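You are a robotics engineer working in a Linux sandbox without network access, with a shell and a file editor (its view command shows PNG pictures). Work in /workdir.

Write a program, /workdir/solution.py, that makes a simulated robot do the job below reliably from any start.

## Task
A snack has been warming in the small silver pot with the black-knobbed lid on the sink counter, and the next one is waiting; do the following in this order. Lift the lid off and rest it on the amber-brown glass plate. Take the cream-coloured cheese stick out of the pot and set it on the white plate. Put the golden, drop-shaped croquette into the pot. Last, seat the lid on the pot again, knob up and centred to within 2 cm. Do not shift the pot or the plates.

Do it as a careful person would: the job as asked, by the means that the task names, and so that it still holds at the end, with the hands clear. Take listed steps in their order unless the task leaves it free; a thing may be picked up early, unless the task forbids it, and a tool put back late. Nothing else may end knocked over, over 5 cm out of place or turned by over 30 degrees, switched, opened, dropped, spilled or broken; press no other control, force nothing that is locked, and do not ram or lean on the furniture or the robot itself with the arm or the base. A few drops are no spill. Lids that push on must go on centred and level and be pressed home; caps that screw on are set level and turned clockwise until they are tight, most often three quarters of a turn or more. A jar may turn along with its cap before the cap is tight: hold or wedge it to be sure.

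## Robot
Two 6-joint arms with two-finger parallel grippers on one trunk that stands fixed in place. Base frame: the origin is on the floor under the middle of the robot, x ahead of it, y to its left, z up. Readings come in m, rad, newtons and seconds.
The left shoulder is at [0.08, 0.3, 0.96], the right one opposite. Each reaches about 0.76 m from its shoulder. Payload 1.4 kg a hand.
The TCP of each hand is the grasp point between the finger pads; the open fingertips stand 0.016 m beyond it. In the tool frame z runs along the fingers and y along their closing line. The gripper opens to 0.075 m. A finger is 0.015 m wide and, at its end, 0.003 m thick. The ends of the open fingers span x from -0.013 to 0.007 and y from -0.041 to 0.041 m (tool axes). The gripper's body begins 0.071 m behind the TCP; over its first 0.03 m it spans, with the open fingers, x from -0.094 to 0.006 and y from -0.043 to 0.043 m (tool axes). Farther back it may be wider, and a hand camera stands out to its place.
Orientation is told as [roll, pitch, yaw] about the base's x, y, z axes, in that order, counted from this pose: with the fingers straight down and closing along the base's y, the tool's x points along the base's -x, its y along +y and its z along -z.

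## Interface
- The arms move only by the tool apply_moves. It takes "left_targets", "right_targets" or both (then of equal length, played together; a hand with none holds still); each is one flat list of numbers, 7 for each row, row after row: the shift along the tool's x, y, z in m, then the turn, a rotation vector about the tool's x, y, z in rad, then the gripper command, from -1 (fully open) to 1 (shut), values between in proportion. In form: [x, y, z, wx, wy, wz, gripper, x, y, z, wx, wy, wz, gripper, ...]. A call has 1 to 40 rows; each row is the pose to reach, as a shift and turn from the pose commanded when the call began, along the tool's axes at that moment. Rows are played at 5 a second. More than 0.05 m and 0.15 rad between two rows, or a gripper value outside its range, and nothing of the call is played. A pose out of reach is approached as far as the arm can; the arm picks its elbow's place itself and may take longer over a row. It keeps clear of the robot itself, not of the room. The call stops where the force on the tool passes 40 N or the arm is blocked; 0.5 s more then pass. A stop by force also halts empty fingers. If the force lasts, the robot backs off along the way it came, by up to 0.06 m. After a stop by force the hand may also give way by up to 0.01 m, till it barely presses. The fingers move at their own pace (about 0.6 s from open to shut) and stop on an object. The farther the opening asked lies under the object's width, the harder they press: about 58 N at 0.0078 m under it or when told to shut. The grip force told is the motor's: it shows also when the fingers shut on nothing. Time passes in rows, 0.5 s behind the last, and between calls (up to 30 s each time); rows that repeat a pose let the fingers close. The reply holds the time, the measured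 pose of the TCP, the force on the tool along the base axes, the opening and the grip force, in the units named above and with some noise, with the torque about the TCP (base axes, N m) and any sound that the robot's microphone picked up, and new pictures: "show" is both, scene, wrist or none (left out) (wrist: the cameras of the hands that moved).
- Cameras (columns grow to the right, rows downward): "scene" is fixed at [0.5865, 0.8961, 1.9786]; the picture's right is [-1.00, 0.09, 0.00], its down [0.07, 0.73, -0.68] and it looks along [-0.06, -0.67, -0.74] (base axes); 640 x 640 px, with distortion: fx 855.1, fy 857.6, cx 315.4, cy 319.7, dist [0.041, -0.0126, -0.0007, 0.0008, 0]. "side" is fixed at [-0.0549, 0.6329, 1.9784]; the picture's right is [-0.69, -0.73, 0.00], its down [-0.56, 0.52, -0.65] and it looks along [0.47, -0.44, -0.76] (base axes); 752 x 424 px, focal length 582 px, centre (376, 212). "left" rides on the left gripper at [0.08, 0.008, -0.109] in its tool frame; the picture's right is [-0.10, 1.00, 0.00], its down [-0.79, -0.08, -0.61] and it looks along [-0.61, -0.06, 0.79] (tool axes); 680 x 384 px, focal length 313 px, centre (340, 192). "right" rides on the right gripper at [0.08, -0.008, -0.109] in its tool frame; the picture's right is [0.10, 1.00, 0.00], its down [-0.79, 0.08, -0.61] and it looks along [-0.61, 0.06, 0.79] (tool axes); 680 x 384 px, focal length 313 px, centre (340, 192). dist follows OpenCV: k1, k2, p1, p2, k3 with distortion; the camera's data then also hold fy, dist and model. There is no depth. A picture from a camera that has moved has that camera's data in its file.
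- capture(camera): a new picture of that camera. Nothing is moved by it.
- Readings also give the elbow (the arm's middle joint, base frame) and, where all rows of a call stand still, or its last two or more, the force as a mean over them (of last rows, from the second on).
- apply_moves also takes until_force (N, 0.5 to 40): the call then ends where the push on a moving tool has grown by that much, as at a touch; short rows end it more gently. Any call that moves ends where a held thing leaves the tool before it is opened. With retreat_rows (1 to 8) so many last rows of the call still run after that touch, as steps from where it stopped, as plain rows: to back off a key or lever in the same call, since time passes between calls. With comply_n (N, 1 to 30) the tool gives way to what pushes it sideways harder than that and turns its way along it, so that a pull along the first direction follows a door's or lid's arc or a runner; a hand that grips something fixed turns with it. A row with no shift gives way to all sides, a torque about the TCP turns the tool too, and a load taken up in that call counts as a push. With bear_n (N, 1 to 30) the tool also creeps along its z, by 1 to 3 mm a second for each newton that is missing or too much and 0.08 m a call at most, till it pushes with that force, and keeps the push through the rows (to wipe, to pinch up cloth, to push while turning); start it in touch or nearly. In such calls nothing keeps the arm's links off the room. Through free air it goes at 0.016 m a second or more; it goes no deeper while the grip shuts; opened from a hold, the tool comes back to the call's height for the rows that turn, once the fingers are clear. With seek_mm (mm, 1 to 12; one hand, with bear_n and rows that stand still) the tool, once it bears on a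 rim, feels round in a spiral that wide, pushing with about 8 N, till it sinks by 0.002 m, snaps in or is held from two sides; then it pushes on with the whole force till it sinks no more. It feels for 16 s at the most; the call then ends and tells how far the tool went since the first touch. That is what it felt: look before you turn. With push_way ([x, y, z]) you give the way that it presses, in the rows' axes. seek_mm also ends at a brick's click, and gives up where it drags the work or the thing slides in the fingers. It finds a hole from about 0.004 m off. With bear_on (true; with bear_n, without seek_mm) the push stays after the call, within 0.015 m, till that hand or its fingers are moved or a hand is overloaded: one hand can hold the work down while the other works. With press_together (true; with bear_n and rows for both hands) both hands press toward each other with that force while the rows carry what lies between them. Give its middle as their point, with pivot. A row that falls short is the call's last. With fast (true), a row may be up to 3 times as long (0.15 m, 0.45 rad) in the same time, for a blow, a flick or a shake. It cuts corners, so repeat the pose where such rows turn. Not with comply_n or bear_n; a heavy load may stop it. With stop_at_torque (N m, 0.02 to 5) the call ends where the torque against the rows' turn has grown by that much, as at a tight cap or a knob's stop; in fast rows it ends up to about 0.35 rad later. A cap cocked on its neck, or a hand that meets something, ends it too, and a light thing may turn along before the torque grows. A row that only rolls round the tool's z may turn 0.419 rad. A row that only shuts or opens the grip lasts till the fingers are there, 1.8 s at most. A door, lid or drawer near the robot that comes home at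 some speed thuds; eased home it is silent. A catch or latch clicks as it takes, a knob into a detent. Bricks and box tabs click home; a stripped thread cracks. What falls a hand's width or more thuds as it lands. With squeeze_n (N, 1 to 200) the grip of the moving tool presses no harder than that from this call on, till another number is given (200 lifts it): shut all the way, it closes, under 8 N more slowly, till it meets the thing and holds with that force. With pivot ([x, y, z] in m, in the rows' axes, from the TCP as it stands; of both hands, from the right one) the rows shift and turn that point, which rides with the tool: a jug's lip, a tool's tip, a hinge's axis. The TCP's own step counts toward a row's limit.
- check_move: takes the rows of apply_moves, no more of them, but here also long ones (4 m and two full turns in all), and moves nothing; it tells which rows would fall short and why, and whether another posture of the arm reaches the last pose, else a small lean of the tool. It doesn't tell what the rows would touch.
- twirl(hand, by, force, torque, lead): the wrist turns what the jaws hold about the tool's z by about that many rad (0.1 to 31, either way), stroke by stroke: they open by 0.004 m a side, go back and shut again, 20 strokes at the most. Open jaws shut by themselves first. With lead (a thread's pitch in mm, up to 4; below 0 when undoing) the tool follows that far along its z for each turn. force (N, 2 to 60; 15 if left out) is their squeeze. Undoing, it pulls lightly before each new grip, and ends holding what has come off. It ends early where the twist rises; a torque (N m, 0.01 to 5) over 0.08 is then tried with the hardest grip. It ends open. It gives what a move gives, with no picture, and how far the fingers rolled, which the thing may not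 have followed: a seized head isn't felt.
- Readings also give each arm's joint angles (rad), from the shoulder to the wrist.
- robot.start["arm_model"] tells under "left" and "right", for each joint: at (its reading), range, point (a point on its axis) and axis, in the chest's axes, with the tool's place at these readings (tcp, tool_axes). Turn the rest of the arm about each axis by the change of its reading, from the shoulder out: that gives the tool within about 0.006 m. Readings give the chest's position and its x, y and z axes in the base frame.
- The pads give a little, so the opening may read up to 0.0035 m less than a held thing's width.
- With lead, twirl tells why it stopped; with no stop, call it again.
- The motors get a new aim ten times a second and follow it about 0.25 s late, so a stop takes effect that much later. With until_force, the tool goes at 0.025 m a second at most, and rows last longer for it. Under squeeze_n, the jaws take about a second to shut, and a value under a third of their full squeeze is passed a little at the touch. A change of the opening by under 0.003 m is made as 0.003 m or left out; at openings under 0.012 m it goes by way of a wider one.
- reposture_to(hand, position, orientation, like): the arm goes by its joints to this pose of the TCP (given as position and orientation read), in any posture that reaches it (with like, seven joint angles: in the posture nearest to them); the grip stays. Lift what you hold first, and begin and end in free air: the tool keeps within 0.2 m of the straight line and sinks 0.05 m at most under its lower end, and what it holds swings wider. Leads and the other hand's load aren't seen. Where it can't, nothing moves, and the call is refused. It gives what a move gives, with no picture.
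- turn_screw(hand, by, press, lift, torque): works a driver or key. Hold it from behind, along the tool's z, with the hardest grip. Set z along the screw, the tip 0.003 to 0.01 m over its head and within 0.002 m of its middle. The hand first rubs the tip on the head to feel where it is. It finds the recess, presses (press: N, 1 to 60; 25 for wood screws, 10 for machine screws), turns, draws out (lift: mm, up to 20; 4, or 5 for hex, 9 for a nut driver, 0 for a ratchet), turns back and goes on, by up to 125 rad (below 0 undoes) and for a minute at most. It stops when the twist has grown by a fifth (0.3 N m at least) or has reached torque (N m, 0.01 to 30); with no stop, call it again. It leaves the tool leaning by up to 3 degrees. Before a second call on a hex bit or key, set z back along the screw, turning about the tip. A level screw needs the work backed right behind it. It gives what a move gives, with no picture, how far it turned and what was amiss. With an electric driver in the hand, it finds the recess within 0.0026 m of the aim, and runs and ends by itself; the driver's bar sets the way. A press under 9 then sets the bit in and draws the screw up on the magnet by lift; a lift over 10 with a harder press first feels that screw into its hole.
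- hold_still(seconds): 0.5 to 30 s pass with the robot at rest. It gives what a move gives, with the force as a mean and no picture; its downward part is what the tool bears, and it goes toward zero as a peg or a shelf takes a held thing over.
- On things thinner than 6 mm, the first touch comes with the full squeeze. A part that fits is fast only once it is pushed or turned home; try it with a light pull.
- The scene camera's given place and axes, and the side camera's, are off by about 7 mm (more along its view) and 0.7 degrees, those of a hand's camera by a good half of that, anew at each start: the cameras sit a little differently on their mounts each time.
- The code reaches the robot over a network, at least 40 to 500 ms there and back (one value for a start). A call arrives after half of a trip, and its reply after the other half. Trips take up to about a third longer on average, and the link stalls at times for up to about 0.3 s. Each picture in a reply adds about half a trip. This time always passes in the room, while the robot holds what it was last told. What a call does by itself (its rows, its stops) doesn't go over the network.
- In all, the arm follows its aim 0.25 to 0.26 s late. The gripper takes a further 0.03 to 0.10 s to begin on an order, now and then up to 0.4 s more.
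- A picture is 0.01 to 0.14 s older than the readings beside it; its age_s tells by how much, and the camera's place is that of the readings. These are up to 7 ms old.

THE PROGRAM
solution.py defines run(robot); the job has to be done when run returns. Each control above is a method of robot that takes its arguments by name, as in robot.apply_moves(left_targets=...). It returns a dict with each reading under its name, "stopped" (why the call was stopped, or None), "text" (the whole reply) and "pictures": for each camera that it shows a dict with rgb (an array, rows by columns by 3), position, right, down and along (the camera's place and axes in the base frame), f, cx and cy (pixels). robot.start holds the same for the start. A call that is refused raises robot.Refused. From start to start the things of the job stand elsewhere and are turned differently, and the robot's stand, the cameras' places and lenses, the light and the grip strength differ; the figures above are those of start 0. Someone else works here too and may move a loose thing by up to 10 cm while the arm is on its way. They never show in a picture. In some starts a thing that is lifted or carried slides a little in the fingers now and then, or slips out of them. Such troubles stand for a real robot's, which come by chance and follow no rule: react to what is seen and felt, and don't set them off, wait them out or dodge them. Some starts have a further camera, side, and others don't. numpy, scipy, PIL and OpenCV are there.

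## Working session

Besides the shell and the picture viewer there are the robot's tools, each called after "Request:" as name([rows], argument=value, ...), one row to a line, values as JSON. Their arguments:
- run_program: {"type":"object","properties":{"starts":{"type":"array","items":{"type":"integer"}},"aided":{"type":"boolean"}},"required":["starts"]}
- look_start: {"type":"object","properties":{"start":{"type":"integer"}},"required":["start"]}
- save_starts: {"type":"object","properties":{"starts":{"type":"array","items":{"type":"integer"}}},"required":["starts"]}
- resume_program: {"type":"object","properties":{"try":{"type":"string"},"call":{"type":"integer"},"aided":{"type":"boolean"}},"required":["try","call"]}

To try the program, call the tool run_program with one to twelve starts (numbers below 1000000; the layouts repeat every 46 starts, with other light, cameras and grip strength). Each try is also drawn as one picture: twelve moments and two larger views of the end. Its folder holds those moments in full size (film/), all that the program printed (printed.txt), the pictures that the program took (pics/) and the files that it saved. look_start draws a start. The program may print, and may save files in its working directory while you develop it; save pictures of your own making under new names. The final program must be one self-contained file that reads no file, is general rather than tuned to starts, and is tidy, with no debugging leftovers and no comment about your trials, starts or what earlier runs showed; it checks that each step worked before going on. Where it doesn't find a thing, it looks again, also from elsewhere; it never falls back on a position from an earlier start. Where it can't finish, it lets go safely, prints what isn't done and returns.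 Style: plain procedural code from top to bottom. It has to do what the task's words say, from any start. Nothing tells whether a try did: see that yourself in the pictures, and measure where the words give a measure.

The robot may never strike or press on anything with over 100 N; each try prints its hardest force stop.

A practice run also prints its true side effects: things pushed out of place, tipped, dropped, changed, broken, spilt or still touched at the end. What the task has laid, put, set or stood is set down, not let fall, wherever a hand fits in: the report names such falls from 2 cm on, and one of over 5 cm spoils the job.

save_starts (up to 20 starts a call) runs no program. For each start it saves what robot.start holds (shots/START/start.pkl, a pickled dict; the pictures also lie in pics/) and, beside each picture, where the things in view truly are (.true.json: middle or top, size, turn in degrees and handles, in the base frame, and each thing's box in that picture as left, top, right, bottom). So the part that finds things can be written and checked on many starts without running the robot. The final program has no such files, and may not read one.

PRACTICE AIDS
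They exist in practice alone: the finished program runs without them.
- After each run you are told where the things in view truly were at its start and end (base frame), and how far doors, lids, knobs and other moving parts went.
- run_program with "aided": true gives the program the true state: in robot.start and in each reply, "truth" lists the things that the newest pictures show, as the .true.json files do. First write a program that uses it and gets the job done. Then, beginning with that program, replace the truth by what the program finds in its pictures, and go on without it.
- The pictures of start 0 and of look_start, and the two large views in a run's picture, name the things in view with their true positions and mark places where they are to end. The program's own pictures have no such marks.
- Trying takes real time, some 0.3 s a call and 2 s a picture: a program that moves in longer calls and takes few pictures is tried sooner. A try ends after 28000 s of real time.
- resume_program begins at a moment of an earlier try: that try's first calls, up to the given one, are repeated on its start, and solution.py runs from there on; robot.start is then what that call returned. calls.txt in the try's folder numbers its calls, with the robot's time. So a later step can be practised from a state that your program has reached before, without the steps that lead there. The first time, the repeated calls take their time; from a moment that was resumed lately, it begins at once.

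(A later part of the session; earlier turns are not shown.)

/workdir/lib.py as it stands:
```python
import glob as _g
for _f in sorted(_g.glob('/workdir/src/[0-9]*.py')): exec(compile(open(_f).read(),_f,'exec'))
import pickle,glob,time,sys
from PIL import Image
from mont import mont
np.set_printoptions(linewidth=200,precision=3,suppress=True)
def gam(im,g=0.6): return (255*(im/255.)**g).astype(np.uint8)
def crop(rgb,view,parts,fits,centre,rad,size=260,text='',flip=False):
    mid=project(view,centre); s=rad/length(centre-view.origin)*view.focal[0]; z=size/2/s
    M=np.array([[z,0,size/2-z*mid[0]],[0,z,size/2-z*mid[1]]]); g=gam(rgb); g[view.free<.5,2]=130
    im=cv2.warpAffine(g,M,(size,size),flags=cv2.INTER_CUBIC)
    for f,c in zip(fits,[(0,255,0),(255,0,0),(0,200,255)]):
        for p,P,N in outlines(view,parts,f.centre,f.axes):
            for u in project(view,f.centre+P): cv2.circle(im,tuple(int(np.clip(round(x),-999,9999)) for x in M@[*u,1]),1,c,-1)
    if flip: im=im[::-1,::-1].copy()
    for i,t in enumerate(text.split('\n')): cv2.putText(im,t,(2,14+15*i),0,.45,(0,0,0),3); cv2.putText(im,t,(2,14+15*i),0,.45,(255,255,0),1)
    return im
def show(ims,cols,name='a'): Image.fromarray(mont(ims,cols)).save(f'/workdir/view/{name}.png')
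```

Request:
run_program(starts=[230,231,232,233,234,235,236,237,238,239,240,241])

```text
start 230: the program ran to its end; ended at 249 s after 133 calls; force stops 0; side effects: none; picture: runs/035_start230/film.png
truly, at the start (base frame, m): small pot lid middle [0.616, 0.016, 1.022], turned -86.0 degrees; side plate middle [0.622, -0.31, 0.932], turned 95.0 degrees; curd cheese stick middle [0.615, 0.04, 0.961], turned -86.0 degrees; side plate middle [0.76, 0.251, 0.934], turned 116.0 degrees; chicken croquette middle [0.515, 0.351, 0.948], turned 154.0 degrees; small pot middle [0.616, 0.019, 0.958], turned 4.0 degrees; steel beaker middle [0.668, -0.153, 0.604], turned -86.0 degrees
truly, at the end (base frame, m): small pot lid middle [0.617, 0.018, 1.013], turned -76.0 degrees; side plate middle [0.622, -0.31, 0.932], turned 95.0 degrees; curd cheese stick middle [0.737, 0.255, 0.964], turned -94.0 degrees; side plate middle [0.76, 0.251, 0.934], turned 116.0 degrees; chicken croquette middle [0.652, 0.003, 0.952], turned 124.0 degrees; small pot middle [0.619, 0.019, 0.958], turned 5.0 degrees
Done.

start 231: the program ran to its end; ended at 269 s after 122 calls; force stops 0; side effects: none; picture: runs/035_start231/film.png
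truly, at the start (base frame, m): small pot lid middle [0.582, -0.037, 1.022], turned -89.0 degrees; side plate middle [0.542, -0.275, 0.932], turned 177.0 degrees; curd cheese stick middle [0.581, -0.013, 0.961], turned -89.0 degrees; side plate middle [0.695, 0.309, 0.934], turned -57.0 degrees; chicken croquette middle [0.489, 0.148, 0.948], turned 137.0 degrees; small pot middle [0.581, -0.033, 0.958], turned 1.0 degrees; steel beaker middle [0.624, -0.208, 0.604], turned -89.0 degrees
truly, at the end (base frame, m): small pot lid middle [0.581, -0.036, 1.013], turned -76.0 degrees; side plate middle [0.542, -0.275, 0.932], turned 177.0 degrees; curd cheese stick middle [0.688, 0.302, 0.964], turned -90.0 degrees; side plate middle [0.695, 0.309, 0.934], turned -57.0 degrees; chicken croquette middle [0.597, -0.026, 0.952], turned 119.0 degrees; small pot middle [0.583, -0.035, 0.958], turned 3.0 degrees
Done.

start 232: the program ran to its end; ended at 218 s after 125 calls; force stops 0; side effects: none; picture: runs/035_start232/film.png
truly, at the start (base frame, m): small pot lid middle [0.57, -0.045, 1.022], turned -92.0 degrees; side plate middle [0.532, -0.326, 0.932], turned -111.0 degrees; curd cheese stick middle [0.571, -0.022, 0.961], turned -92.0 degrees; side plate middle [0.677, 0.221, 0.934], turned -32.0 degrees; chicken croquette middle [0.481, 0.116, 0.948], turned 43.0 degrees; small pot middle [0.57, -0.042, 0.958], turned -2.0 degrees; steel beaker middle [0.604, -0.218, 0.604], turned -92.0 degrees
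truly, at the end (base frame, m): small pot lid middle [0.571, -0.043, 1.013], turned -79.0 degrees; side plate middle [0.532, -0.326, 0.932], turned -111.0 degrees; curd cheese stick middle [0.651, 0.224, 0.964], turned -98.0 degrees; side plate middle [0.677, 0.221, 0.934], turned -32.0 degrees; chicken croquette middle [0.602, -0.028, 0.952], turned 26.0 degrees; small pot middle [0.572, -0.042, 0.958], turned -2.0 degrees
Done.

start 233: the program ran to its end; ended at 220 s after 126 calls; force stops 0; side effects: none; picture: runs/035_start233/film.png
truly, at the start (base frame, m): small pot lid middle [0.439, -0.47, 1.022], turned -133.0 degrees; side plate middle [0.185, -0.693, 0.932], turned -133.0 degrees; curd cheese stick middle [0.455, -0.453, 0.961], turned -133.0 degrees; side plate middle [0.686, -0.343, 0.934], turned 113.0 degrees; chicken croquette middle [0.461, -0.307, 0.948], turned 122.0 degrees; small pot middle [0.441, -0.468, 0.958], turned -43.0 degrees; drinking glass middle [0.452, -0.762, 0.97], turned -133.0 degrees; drinking glass middle [0.372, -0.847, 0.97], turned -133.0 degrees; glass tray middle [0.426, -0.818, 0.93], turned -133.0 degrees; drinking glass middle [0.459, -0.849, 0.97], turned -133.0 degrees; steel beaker middle [0.35, -0.622, 0.604], turned -133.0 degrees
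truly, at the end (base frame, m): small pot lid middle [0.443, -0.468, 1.013], turned -121.0 degrees; side plate middle [0.185, -0.693, 0.932], turned -133.0 degrees; curd cheese stick middle [0.661, -0.341, 0.964], turned -94.0 degrees; side plate middle [0.686, -0.343, 0.934], turned 113.0 degrees; chicken croquette middle [0.441, -0.468, 0.952], turned 99.0 degrees; small pot middle [0.442, -0.468, 0.958], turned -43.0 degrees
Done.

start 234: the program ran to its end; ended at 245 s after 146 calls; force stops 0; side effects: none; picture: runs/035_start234/film.png
truly, at the start (base frame, m): small pot lid middle [0.554, -0.012, 1.022], turned -86.0 degrees; side plate middle [0.542, -0.273, 0.932], turned 122.0 degrees; curd cheese stick middle [0.552, 0.011, 0.961], turned -86.0 degrees; side plate middle [0.653, 0.26, 0.934], turned 100.0 degrees; chicken croquette middle [0.443, 0.172, 0.948], turned 117.0 degrees; small pot middle [0.553, -0.009, 0.958], turned 4.0 degrees; steel beaker middle [0.606, -0.181, 0.604], turned -86.0 degrees
truly, at the end (base frame, m): small pot lid middle [0.552, -0.01, 1.013], turned -74.0 degrees; side plate middle [0.542, -0.273, 0.932], turned 122.0 degrees; curd cheese stick middle [0.651, 0.256, 0.964], turned -94.0 degrees; side plate middle [0.653, 0.26, 0.934], turned 100.0 degrees; chicken croquette middle [0.581, -0.026, 0.952], turned 103.0 degrees; small pot middle [0.553, -0.009, 0.958], turned 4.0 degrees
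Setback: stopped in row 5 (right hand): the held thing left the tool; the commanded pose is now the measured one.
Done.

start 235: the program ran to its end; ended at 277 s after 131 calls; force stops 0; side effects: none; picture: runs/035_start235/film.png
truly, at the start (base frame, m): small pot lid middle [0.634, -0.004, 1.022], turned -94.0 degrees; side plate middle [0.604, -0.198, 0.932], turned -107.0 degrees; curd cheese stick middle [0.636, 0.02, 0.961], turned -94.0 degrees; side plate middle [0.755, 0.264, 0.934], turned -54.0 degrees; chicken croquette middle [0.569, 0.176, 0.948], turned -35.0 degrees; small pot middle [0.634, 0.0, 0.958], turned -4.0 degrees; steel beaker middle [0.662, -0.178, 0.604], turned -94.0 degrees; drinking glass middle [0.821, -0.337, 0.97], turned -94.0 degrees; enamel pot middle [0.662, -0.183, 0.56], turned -89.0 degrees; drinking glass middle [0.829, -0.222, 0.97], turned -94.0 degrees
truly, at the end (base frame, m): small pot lid middle [0.632, -0.001, 1.013], turned -103.0 degrees; side plate middle [0.604, -0.198, 0.932], turned -107.0 degrees; curd cheese stick middle [0.729, 0.27, 0.964], turned -92.0 degrees; side plate middle [0.755, 0.264, 0.934], turned -54.0 degrees; chicken croquette middle [0.655, -0.011, 0.952], turned -48.0 degrees; small pot middle [0.634, -0.001, 0.958], turned -3.0 degrees
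Done.

start 236: the program ran to its end; ended at 229 s after 123 calls; force stops 0; side effects: none; picture: runs/035_start236/film.png
truly, at the start (base frame, m): small pot lid middle [0.604, -0.005, 1.022], turned -89.0 degrees; side plate middle [0.584, -0.238, 0.932], turned 88.0 degrees; curd cheese stick middle [0.604, 0.018, 0.961], turned -89.0 degrees; side plate middle [0.637, 0.357, 0.934], turned -154.0 degrees; chicken croquette middle [0.524, 0.138, 0.948], turned -59.0 degrees; small pot middle [0.604, -0.002, 0.958], turned 1.0 degrees; steel beaker middle [0.645, -0.177, 0.604], turned -89.0 degrees; drinking glass middle [0.817, -0.323, 0.97], turned -89.0 degrees; enamel pot middle [0.646, -0.182, 0.56], turned -84.0 degrees; drinking glass middle [0.816, -0.207, 0.97], turned -89.0 degrees; glass tray middle [0.836, -0.265, 0.93], turned -89.0 degrees
truly, at the end (base frame, m): small pot lid middle [0.602, -0.003, 1.013], turned -84.0 degrees; side plate middle [0.584, -0.238, 0.932], turned 88.0 degrees; curd cheese stick middle [0.633, 0.355, 0.964], turned -84.0 degrees; side plate middle [0.637, 0.357, 0.934], turned -154.0 degrees; chicken croquette middle [0.63, 0.013, 0.952], turned -73.0 degrees; small pot middle [0.604, -0.002, 0.958], turned 0.0 degrees
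Done.

start 237: the program ran to its end; ended at 202 s after 123 calls; force stops 0; side effects: none; picture: runs/035_start237/film.png
truly, at the start (base frame, m): small pot lid middle [0.586, -0.082, 1.022], turned -93.0 degrees; side plate middle [0.531, -0.271, 0.932], turned -9.0 degrees; curd cheese stick middle [0.587, -0.058, 0.961], turned -93.0 degrees; side plate middle [0.679, 0.132, 0.934], turned 133.0 degrees; chicken croquette middle [0.505, 0.153, 0.948], turned -176.0 degrees; small pot middle [0.586, -0.078, 0.958], turned -3.0 degrees; steel beaker middle [0.616, -0.255, 0.604], turned -93.0 degrees
truly, at the end (base frame, m): small pot lid middle [0.586, -0.079, 1.013], turned -87.0 degrees; side plate middle [0.531, -0.271, 0.932], turned -9.0 degrees; curd cheese stick middle [0.669, 0.133, 0.964], turned -113.0 degrees; side plate middle [0.679, 0.132, 0.934], turned 133.0 degrees; chicken croquette middle [0.615, -0.066, 0.952], turned 162.0 degrees; small pot middle [0.588, -0.078, 0.958], turned -3.0 degrees
Done.

start 238: the program ran to its end; ended at 277 s after 153 calls; force stops 0; side effects: none; picture: runs/035_start238/film.png
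truly, at the start (base frame, m): small pot lid middle [0.543, -0.04, 1.022], turned -89.0 degrees; side plate middle [0.511, -0.23, 0.932], turned -10.0 degrees; curd cheese stick middle [0.542, -0.016, 0.961], turned -89.0 degrees; side plate middle [0.641, 0.171, 0.934], turned 11.0 degrees; chicken croquette middle [0.485, 0.078, 0.948], turned 8.0 degrees; small pot middle [0.543, -0.037, 0.958], turned 1.0 degrees; steel beaker middle [0.586, -0.211, 0.604], turned -89.0 degrees; enamel pot middle [0.586, -0.216, 0.56], turned -84.0 degrees
truly, at the end (base frame, m): small pot lid middle [0.543, -0.038, 1.013], turned -91.0 degrees; side plate middle [0.511, -0.23, 0.932], turned -10.0 degrees; curd cheese stick middle [0.637, 0.172, 0.964], turned -103.0 degrees; side plate middle [0.641, 0.171, 0.934], turned 11.0 degrees; chicken croquette middle [0.555, -0.029, 0.952], turned 5.0 degrees; small pot middle [0.545, -0.038, 0.958], turned 2.0 degrees
The lid has to be taken once more to get to its place.
Done.

start 239: the program ran to its end; ended at 255 s after 142 calls; force stops 0; side effects: none; picture: runs/035_start239/film.png
truly, at the start (base frame, m): small pot lid middle [0.572, -0.042, 1.022], turned -87.0 degrees; side plate middle [0.565, -0.281, 0.932], turned 94.0 degrees; curd cheese stick middle [0.57, -0.018, 0.961], turned -87.0 degrees; side plate middle [0.648, 0.274, 0.934], turned 71.0 degrees; chicken croquette middle [0.479, 0.218, 0.948], turned 169.0 degrees; small pot middle [0.571, -0.039, 0.958], turned 3.0 degrees; steel beaker middle [0.62, -0.211, 0.604], turned -87.0 degrees
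truly, at the end (base frame, m): small pot lid middle [0.571, -0.039, 1.013], turned -72.0 degrees; side plate middle [0.565, -0.281, 0.932], turned 94.0 degrees; curd cheese stick middle [0.644, 0.277, 0.964], turned -93.0 degrees; side plate middle [0.648, 0.274, 0.934], turned 71.0 degrees; chicken croquette middle [0.603, -0.057, 0.952], turned 148.0 degrees; small pot middle [0.573, -0.039, 0.958], turned 4.0 degrees
Setback: stopped in row 1 (right hand): the held thing left the tool; the commanded pose is now the measured one.
Done.

start 240: the program ran to its end; ended at 231 s after 119 calls; force stops 0; side effects: none; picture: runs/035_start240/film.png
truly, at the start (base frame, m): small pot lid middle [0.498, -0.119, 1.022], turned -87.0 degrees; side plate middle [0.466, -0.338, 0.932], turned -88.0 degrees; curd cheese stick middle [0.496, -0.095, 0.961], turned -87.0 degrees; side plate middle [0.619, 0.225, 0.934], turned 153.0 degrees; chicken croquette middle [0.405, 0.215, 0.948], turned -134.0 degrees; small pot middle [0.497, -0.115, 0.958], turned 3.0 degrees
truly, at the end (base frame, m): small pot lid middle [0.498, -0.115, 1.013], turned -63.0 degrees; side plate middle [0.466, -0.338, 0.932], turned -88.0 degrees; curd cheese stick middle [0.616, 0.225, 0.964], turned -8.0 degrees; side plate middle [0.619, 0.225, 0.934], turned 153.0 degrees; chicken croquette middle [0.49, -0.123, 0.952], turned -167.0 degrees; small pot middle [0.499, -0.116, 0.958], turned 4.0 degrees
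Done.

start 241: the program ran to its end; ended at 273 s after 142 calls; force stops 0; side effects: none; picture: runs/035_start241/film.png
truly, at the start (base frame, m): small pot lid middle [0.587, -0.04, 1.022], turned -89.0 degrees; side plate middle [0.56, -0.321, 0.932], turned 11.0 degrees; curd cheese stick middle [0.587, -0.016, 0.961], turned -89.0 degrees; side plate middle [0.657, 0.303, 0.934], turned 98.0 degrees; chicken croquette middle [0.501, 0.192, 0.948], turned -134.0 degrees; small pot middle [0.587, -0.037, 0.958], turned 1.0 degrees; steel beaker middle [0.63, -0.211, 0.604], turned -89.0 degrees
truly, at the end (base frame, m): small pot lid middle [0.588, -0.038, 1.013], turned -79.0 degrees; side plate middle [0.561, -0.321, 0.932], turned 11.0 degrees; curd cheese stick middle [0.65, 0.293, 0.964], turned -89.0 degrees; side plate middle [0.657, 0.303, 0.934], turned 98.0 degrees; chicken croquette middle [0.621, -0.056, 0.952], turned -149.0 degrees; small pot middle [0.589, -0.037, 0.958], turned 2.0 degrees
The lid has to be taken once more to get to its place.
Done.
```

View /workdir/runs/035_start234/film.png

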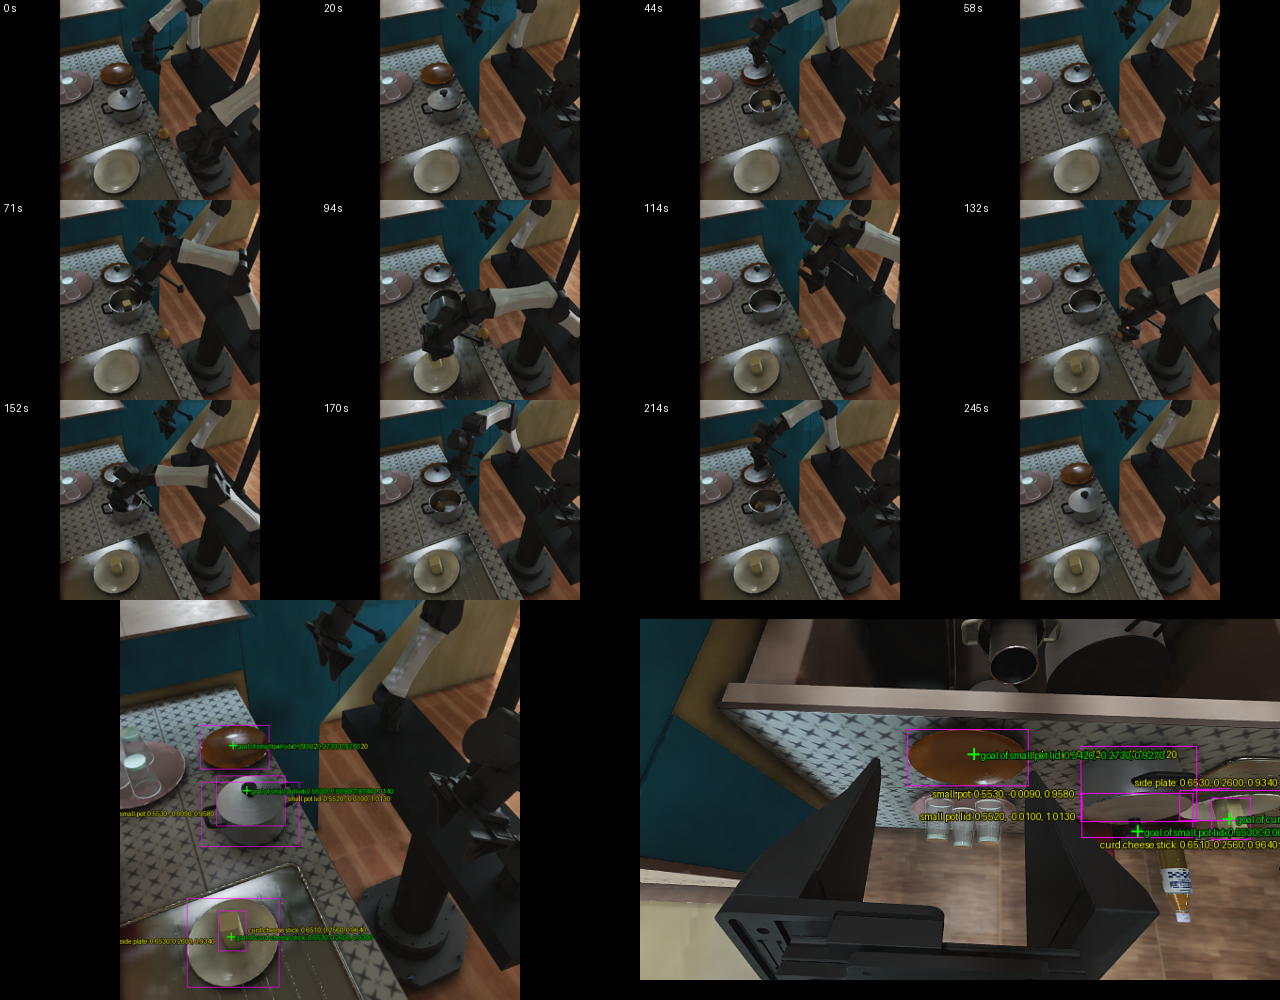

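```bash
cd /workdir; ls runs/035_start234; head -5 runs/035_start234/calls.txt; grep -n "left the tool" runs/035_start23[49]/calls.txt
```

```text
calls.txt
film
film.png
pics
printed.txt
solution.py
1 2.3 s apply_moves
2 3.9 s apply_moves
3 6.1 s apply_moves
4 7.8 s apply_moves
5 7.9 s capture
```

Request:
run_program(starts=[242,243,244,245,246,247,248,249,250,251,252,253])

```text
start 242: the program ran to its end; ended at 255 s after 145 calls; force stops 0; side effects: none; picture: runs/036_start242/film.png
truly, at the start (base frame, m): small pot lid middle [0.578, -0.067, 1.022], turned -88.0 degrees; side plate middle [0.562, -0.368, 0.932], turned -76.0 degrees; curd cheese stick middle [0.577, -0.044, 0.961], turned -88.0 degrees; side plate middle [0.612, 0.304, 0.934], turned -10.0 degrees; chicken croquette middle [0.491, 0.085, 0.948], turned -171.0 degrees; small pot middle [0.578, -0.064, 0.958], turned 2.0 degrees; steel beaker middle [0.625, -0.237, 0.604], turned -88.0 degrees
truly, at the end (base frame, m): small pot lid middle [0.579, -0.063, 1.013], turned -83.0 degrees; side plate middle [0.562, -0.368, 0.932], turned -76.0 degrees; curd cheese stick middle [0.605, 0.295, 0.964], turned -89.0 degrees; side plate middle [0.612, 0.304, 0.934], turned -10.0 degrees; chicken croquette middle [0.596, -0.058, 0.952], turned -177.0 degrees; small pot middle [0.581, -0.062, 0.958], turned 1.0 degrees
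The lid has to be taken once more to get to its place.
Done.

start 243: the program ran to its end; ended at 208 s after 122 calls; force stops 0; side effects: none; picture: runs/036_start243/film.png
truly, at the start (base frame, m): small pot lid middle [0.573, 0.041, 1.022], turned -89.0 degrees; side plate middle [0.561, -0.244, 0.932], turned 108.0 degrees; curd cheese stick middle [0.573, 0.064, 0.961], turned -89.0 degrees; side plate middle [0.673, 0.248, 0.934], turned -175.0 degrees; chicken croquette middle [0.483, 0.28, 0.948], turned -149.0 degrees; small pot middle [0.573, 0.044, 0.958], turned 1.0 degrees
truly, at the end (base frame, m): small pot lid middle [0.572, 0.043, 1.013], turned -86.0 degrees; side plate middle [0.561, -0.244, 0.932], turned 108.0 degrees; curd cheese stick middle [0.65, 0.253, 0.964], turned -95.0 degrees; side plate middle [0.673, 0.248, 0.934], turned -175.0 degrees; chicken croquette middle [0.586, 0.044, 0.952], turned -177.0 degrees; small pot middle [0.574, 0.044, 0.958], turned 2.0 degrees
Done.

start 244: the program ran to its end; ended at 234 s after 119 calls; force stops 0; side effects: none; picture: runs/036_start244/film.png
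truly, at the start (base frame, m): small pot lid middle [0.602, -0.238, 1.022], turned -90.0 degrees; side plate middle [0.587, -0.559, 0.932], turned -76.0 degrees; curd cheese stick middle [0.602, -0.214, 0.961], turned -90.0 degrees; side plate middle [0.773, -0.001, 0.934], turned -126.0 degrees; chicken croquette middle [0.518, -0.092, 0.948], turned -99.0 degrees; small pot middle [0.602, -0.235, 0.958], turned 0.0 degrees; steel beaker middle [0.642, -0.41, 0.604], turned -90.0 degrees; flat lid middle [0.711, -0.189, 0.652], turned -90.0 degrees; enamel pot middle [0.642, -0.415, 0.56], turned -85.0 degrees; drinking glass middle [0.812, -0.441, 0.97], turned -90.0 degrees
truly, at the end (base frame, m): small pot lid middle [0.601, -0.234, 1.013], turned -83.0 degrees; side plate middle [0.587, -0.559, 0.932], turned -76.0 degrees; curd cheese stick middle [0.781, 0.004, 0.943], turned -72.0 degrees; side plate middle [0.773, -0.001, 0.934], turned -126.0 degrees; chicken croquette middle [0.604, -0.234, 0.952], turned -117.0 degrees; small pot middle [0.602, -0.235, 0.958], turned 0.0 degrees
Done.

start 245: the program ran to its end; ended at 232 s after 130 calls; force stops 0; side effects: none; picture: runs/036_start245/film.png
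truly, at the start (base frame, m): small pot lid middle [0.602, -0.094, 1.022], turned -88.0 degrees; side plate middle [0.583, -0.278, 0.932], turned -92.0 degrees; curd cheese stick middle [0.601, -0.071, 0.961], turned -88.0 degrees; side plate middle [0.748, 0.2, 0.934], turned 162.0 degrees; chicken croquette middle [0.523, 0.031, 0.948], turned 154.0 degrees; small pot middle [0.602, -0.091, 0.958], turned 2.0 degrees; steel beaker middle [0.648, -0.264, 0.604], turned -88.0 degrees; enamel pot middle [0.648, -0.269, 0.56], turned -83.0 degrees; drinking glass middle [0.819, -0.29, 0.97], turned -88.0 degrees; glass tray middle [0.841, -0.347, 0.93], turned -88.0 degrees; drinking glass middle [0.824, -0.406, 0.97], turned -88.0 degrees
truly, at the end (base frame, m): small pot lid middle [0.601, -0.092, 1.013], turned -88.0 degrees; side plate middle [0.583, -0.278, 0.932], turned -92.0 degrees; curd cheese stick middle [0.722, 0.205, 0.964], turned -98.0 degrees; side plate middle [0.748, 0.2, 0.934], turned 162.0 degrees; chicken croquette middle [0.633, -0.08, 0.952], turned 148.0 degrees; small pot middle [0.603, -0.092, 0.958], turned 3.0 degrees
Done.

start 246: the program ran to its end; ended at 198 s after 118 calls; force stops 0; side effects: none; picture: runs/036_start246/film.png
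truly, at the start (base frame, m): small pot lid middle [0.49, 0.362, 1.022], turned -52.0 degrees; side plate middle [0.61, 0.176, 0.932], turned 143.0 degrees; curd cheese stick middle [0.476, 0.381, 0.961], turned -52.0 degrees; side plate middle [0.47, 0.656, 0.934], turned -34.0 degrees; chicken croquette middle [0.209, 0.583, 0.948], turned -16.0 degrees; small pot middle [0.488, 0.365, 0.958], turned 38.0 degrees; flat lid middle [0.547, 0.468, 0.652], turned -52.0 degrees; steel beaker middle [0.628, 0.252, 0.604], turned -52.0 degrees
truly, at the end (base frame, m): small pot lid middle [0.488, 0.364, 1.013], turned -37.0 degrees; side plate middle [0.61, 0.176, 0.932], turned 143.0 degrees; curd cheese stick middle [0.445, 0.641, 0.964], turned -50.0 degrees; side plate middle [0.47, 0.656, 0.934], turned -34.0 degrees; chicken croquette middle [0.489, 0.364, 0.952], turned -71.0 degrees; small pot middle [0.49, 0.364, 0.958], turned 39.0 degrees
Done.

start 247: the program ran to its end; ended at 261 s after 134 calls; force stops 0; side effects: none; picture: runs/036_start247/film.png
truly, at the start (base frame, m): small pot lid middle [0.575, -0.12, 1.022], turned -96.0 degrees; side plate middle [0.524, -0.364, 0.932], turned 86.0 degrees; curd cheese stick middle [0.577, -0.097, 0.961], turned -96.0 degrees; side plate middle [0.703, 0.125, 0.934], turned 129.0 degrees; chicken croquette middle [0.518, 0.014, 0.948], turned -98.0 degrees; small pot middle [0.575, -0.117, 0.958], turned -6.0 degrees; steel beaker middle [0.598, -0.295, 0.604], turned -96.0 degrees; enamel pot middle [0.597, -0.3, 0.56], turned -91.0 degrees
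truly, at the end (base frame, m): small pot lid middle [0.575, -0.121, 1.013], turned -89.0 degrees; side plate middle [0.524, -0.364, 0.932], turned 86.0 degrees; curd cheese stick middle [0.689, 0.124, 0.964], turned -105.0 degrees; side plate middle [0.703, 0.125, 0.934], turned 129.0 degrees; chicken croquette middle [0.587, -0.118, 0.952], turned -72.0 degrees; small pot middle [0.577, -0.121, 0.958], turned -4.0 degrees
Done.

start 248: the program ran to its end; ended at 202 s after 127 calls; force stops 0; side effects: none; picture: runs/036_start248/film.png
truly, at the start (base frame, m): small pot lid middle [0.49, -0.042, 1.022], turned -94.0 degrees; side plate middle [0.447, -0.298, 0.932], turned 86.0 degrees; curd cheese stick middle [0.491, -0.018, 0.961], turned -94.0 degrees; side plate middle [0.636, 0.255, 0.934], turned 150.0 degrees; chicken croquette middle [0.41, 0.077, 0.948], turned -20.0 degrees; small pot middle [0.49, -0.039, 0.958], turned -4.0 degrees; drinking glass middle [0.677, -0.376, 0.97], turned -94.0 degrees
truly, at the end (base frame, m): small pot lid middle [0.491, -0.038, 1.013], turned -86.0 degrees; side plate middle [0.447, -0.298, 0.932], turned 86.0 degrees; curd cheese stick middle [0.638, 0.256, 0.964], turned -94.0 degrees; side plate middle [0.636, 0.255, 0.934], turned 150.0 degrees; chicken croquette middle [0.503, -0.05, 0.952], turned -26.0 degrees; small pot middle [0.491, -0.039, 0.958], turned -4.0 degrees; drinking glass middle [0.677, -0.376, 0.97], turned -94.0 degrees; drinking glass middle [0.685, -0.26, 0.97], turned -94.0 degrees
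Done.

start 249: the program ran to its end; ended at 277 s after 144 calls; force stops 0; side effects: none; picture: runs/036_start249/film.png
truly, at the start (base frame, m): small pot lid middle [0.581, -0.082, 1.022], turned -97.0 degrees; side plate middle [0.503, -0.292, 0.932], turned 83.0 degrees; curd cheese stick middle [0.584, -0.058, 0.961], turned -97.0 degrees; side plate middle [0.745, 0.215, 0.934], turned -148.0 degrees; chicken croquette middle [0.532, 0.172, 0.948], turned 54.0 degrees; small pot middle [0.582, -0.078, 0.958], turned -7.0 degrees; steel beaker middle [0.601, -0.257, 0.604], turned -97.0 degrees; enamel pot middle [0.601, -0.262, 0.56], turned -92.0 degrees
truly, at the end (base frame, m): small pot lid middle [0.582, -0.079, 1.013], turned -87.0 degrees; side plate middle [0.503, -0.292, 0.932], turned 83.0 degrees; curd cheese stick middle [0.724, 0.209, 0.964], turned -98.0 degrees; side plate middle [0.745, 0.215, 0.934], turned -148.0 degrees; chicken croquette middle [0.592, -0.075, 0.952], turned 32.0 degrees; small pot middle [0.584, -0.079, 0.958], turned -6.0 degrees
The lid has to be taken once more to get to its place.
Done.

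start 250: the program ran to its end; ended at 223 s after 121 calls; force stops 0; side effects: none; picture: runs/036_start250/film.png
truly, at the start (base frame, m): small pot lid middle [0.598, 0.01, 1.022], turned -90.0 degrees; side plate middle [0.59, -0.27, 0.932], turned -84.0 degrees; curd cheese stick middle [0.597, 0.033, 0.961], turned -90.0 degrees; side plate middle [0.615, 0.36, 0.934], turned 106.0 degrees; chicken croquette middle [0.502, 0.155, 0.948], turned -14.0 degrees; small pot middle [0.598, 0.013, 0.958], turned 0.0 degrees; steel beaker middle [0.638, -0.162, 0.604], turned -90.0 degrees; drinking glass middle [0.808, -0.31, 0.97], turned -90.0 degrees; enamel pot middle [0.638, -0.167, 0.56], turned -85.0 degrees; drinking glass middle [0.808, -0.194, 0.97], turned -90.0 degrees; glass tray middle [0.828, -0.252, 0.93], turned -90.0 degrees
truly, at the end (base frame, m): small pot lid middle [0.596, 0.014, 1.013], turned -87.0 degrees; side plate middle [0.59, -0.27, 0.932], turned -84.0 degrees; curd cheese stick middle [0.61, 0.361, 0.964], turned -84.0 degrees; side plate middle [0.615, 0.36, 0.934], turned 106.0 degrees; chicken croquette middle [0.632, -0.005, 0.952], turned -26.0 degrees; small pot middle [0.598, 0.015, 0.958], turned -1.0 degrees
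Done.

start 251: the program ran to its end; ended at 292 s after 163 calls; force stops 0; side effects: none; picture: runs/036_start251/film.png
truly, at the start (base frame, m): small pot lid middle [0.557, -0.084, 1.022], turned -93.0 degrees; side plate middle [0.501, -0.323, 0.932], turned -100.0 degrees; curd cheese stick middle [0.558, -0.061, 0.961], turned -93.0 degrees; side plate middle [0.642, 0.175, 0.934], turned 19.0 degrees; chicken croquette middle [0.486, 0.062, 0.948], turned 172.0 degrees; small pot middle [0.557, -0.081, 0.958], turned -3.0 degrees; steel beaker middle [0.587, -0.258, 0.604], turned -93.0 degrees; enamel pot middle [0.587, -0.263, 0.56], turned -88.0 degrees
truly, at the end (base frame, m): small pot lid middle [0.556, -0.082, 1.013], turned -74.0 degrees; side plate middle [0.501, -0.323, 0.932], turned -100.0 degrees; curd cheese stick middle [0.634, 0.177, 0.964], turned -102.0 degrees; side plate middle [0.642, 0.175, 0.934], turned 19.0 degrees; chicken croquette middle [0.571, -0.078, 0.952], turned 157.0 degrees; small pot middle [0.557, -0.081, 0.958], turned -4.0 degrees
Setback: stopped in row 5 (right hand): the held thing left the tool; the commanded pose is now the measured one.
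Setback: stopped in row 7 (right hand): the held thing left the tool; the commanded pose is now the measured one.
Done.

start 252: the program ran to its end; ended at 225 s after 124 calls; force stops 0; side effects: none; picture: runs/036_start252/film.png
truly, at the start (base frame, m): small pot lid middle [0.611, 0.001, 1.022], turned -84.0 degrees; side plate middle [0.624, -0.202, 0.932], turned -169.0 degrees; curd cheese stick middle [0.608, 0.024, 0.961], turned -84.0 degrees; side plate middle [0.653, 0.313, 0.934], turned -150.0 degrees; chicken croquette middle [0.49, 0.267, 0.948], turned -41.0 degrees; small pot middle [0.611, 0.004, 0.958], turned 6.0 degrees; steel beaker middle [0.669, -0.166, 0.604], turned -84.0 degrees; enamel pot middle [0.669, -0.171, 0.56], turned -79.0 degrees
truly, at the end (base frame, m): small pot lid middle [0.608, 0.003, 1.013], turned -82.0 degrees; side plate middle [0.624, -0.202, 0.932], turned -169.0 degrees; curd cheese stick middle [0.649, 0.306, 0.964], turned -89.0 degrees; side plate middle [0.653, 0.313, 0.934], turned -150.0 degrees; chicken croquette middle [0.635, -0.012, 0.952], turned -66.0 degrees; small pot middle [0.609, 0.004, 0.958], turned 6.0 degrees
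Done.

start 253: the program ran to its end; ended at 219 s after 128 calls; force stops 0; side effects: none; picture: runs/036_start253/film.png
truly, at the start (base frame, m): small pot lid middle [0.614, 0.067, 1.022], turned -91.0 degrees; side plate middle [0.592, -0.222, 0.932], turned -176.0 degrees; curd cheese stick middle [0.614, 0.091, 0.961], turned -91.0 degrees; side plate middle [0.762, 0.35, 0.934], turned 22.0 degrees; chicken croquette middle [0.543, 0.361, 0.948], turned -77.0 degrees; small pot middle [0.614, 0.071, 0.958], turned -1.0 degrees; drinking glass middle [0.817, -0.257, 0.97], turned -91.0 degrees; steel beaker middle [0.65, -0.105, 0.604], turned -91.0 degrees; flat lid middle [0.725, 0.113, 0.652], turned -91.0 degrees
truly, at the end (base frame, m): small pot lid middle [0.611, 0.075, 1.013], turned -95.0 degrees; side plate middle [0.592, -0.222, 0.932], turned -176.0 degrees; curd cheese stick middle [0.743, 0.339, 0.964], turned -86.0 degrees; side plate middle [0.762, 0.35, 0.934], turned 22.0 degrees; chicken croquette middle [0.628, 0.069, 0.952], turned -108.0 degrees; small pot middle [0.613, 0.075, 0.958], turned -2.0 degrees
Done.
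```

View /workdir/runs/036_start244/film.png

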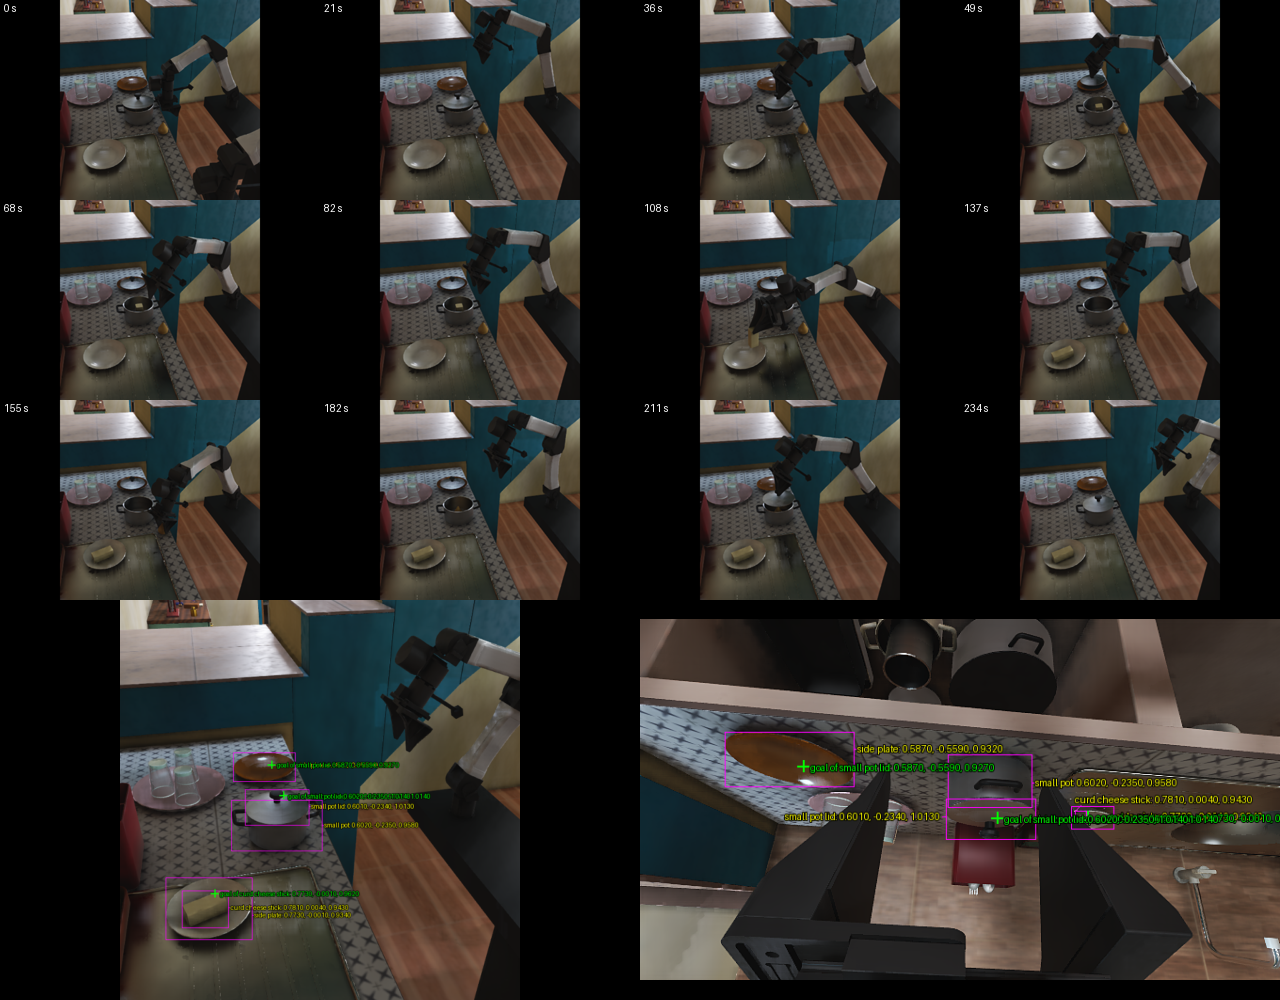

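```bash
cd /workdir; ls runs/036_start244/pics | tr '\n' ' '; cat rawpics.py
```

```text
000_left.json 000_left.png 000_right.json 000_right.png 000_scene.json 000_scene.png 000_side.json 000_side.png 006_scene.json 006_scene.png 007_side.json 007_side.png 010_right.json 010_right.png 012_right.json 012_right.png 013_scene.json 013_scene.png 014_left.json 014_left.png 015_side.json 015_side.png 018_right.json 018_right.png 020_right.json 020_right.png 029_scene.json 029_scene.png 030_side.json 030_side.png 031_right.json 031_right.png 040_right.json 040_right.png 043_right.json 043_right.png 045_right.json 045_right.png 046_scene.json 046_scene.png 047_left.json 047_left.png 048_side.json 048_side.png 051_right.json 051_right.png 053_right.json 053_right.png 056_right.json 056_right.png 059_right.json 059_right.png 068_scene.json 068_scene.png 069_right.json 069_right.png 077_right.json 077_right.png 080_right.json 080_right.png 082_right.json 082_right.png 085_right.json 085_right.png 086_scene.json 086_scene.png 087_left.json 087_left.png 088_side.json 088_side.png 090_right.json 090_right.png 093_right.json 093_right.png 101_scene.json 101_scene.png 102_right.json 102_right.png 110_right.json 110_right.png 112_right.json 112_right.png 115_right.json 115_right.png 117_right.json 117_right.png 118_scene.json 118_scene.png 119_left.json 119_left.png 120_side.json 120_side.png 122_right.json 122_right.png 124_right.json 124_right.png 132_scene.json 132_scene.png 133_right.json 133_right.png 142_right.json 142_right.png from lib import *
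d='runs/'+sys.argv[1]+'/pics/'; ims=[]
for n in sys.argv[2:]:
    f=glob.glob(d+'%03d_*.png'%int(n))[0]; im=gam(np.array(Image.open(f).convert('RGB')),.7)
    if 'left' in f or 'right' in f: im=im[::-1,::-1]
    if 'scene' in f: im=im[130:491]
    im=cv2.resize(im,(600,339),interpolation=cv2.INTER_AREA); cv2.putText(im,f.split('/')[-1][:-4],(4,18),0,.6,(255,255,0),2); ims.append(im)
show(ims,3)
```

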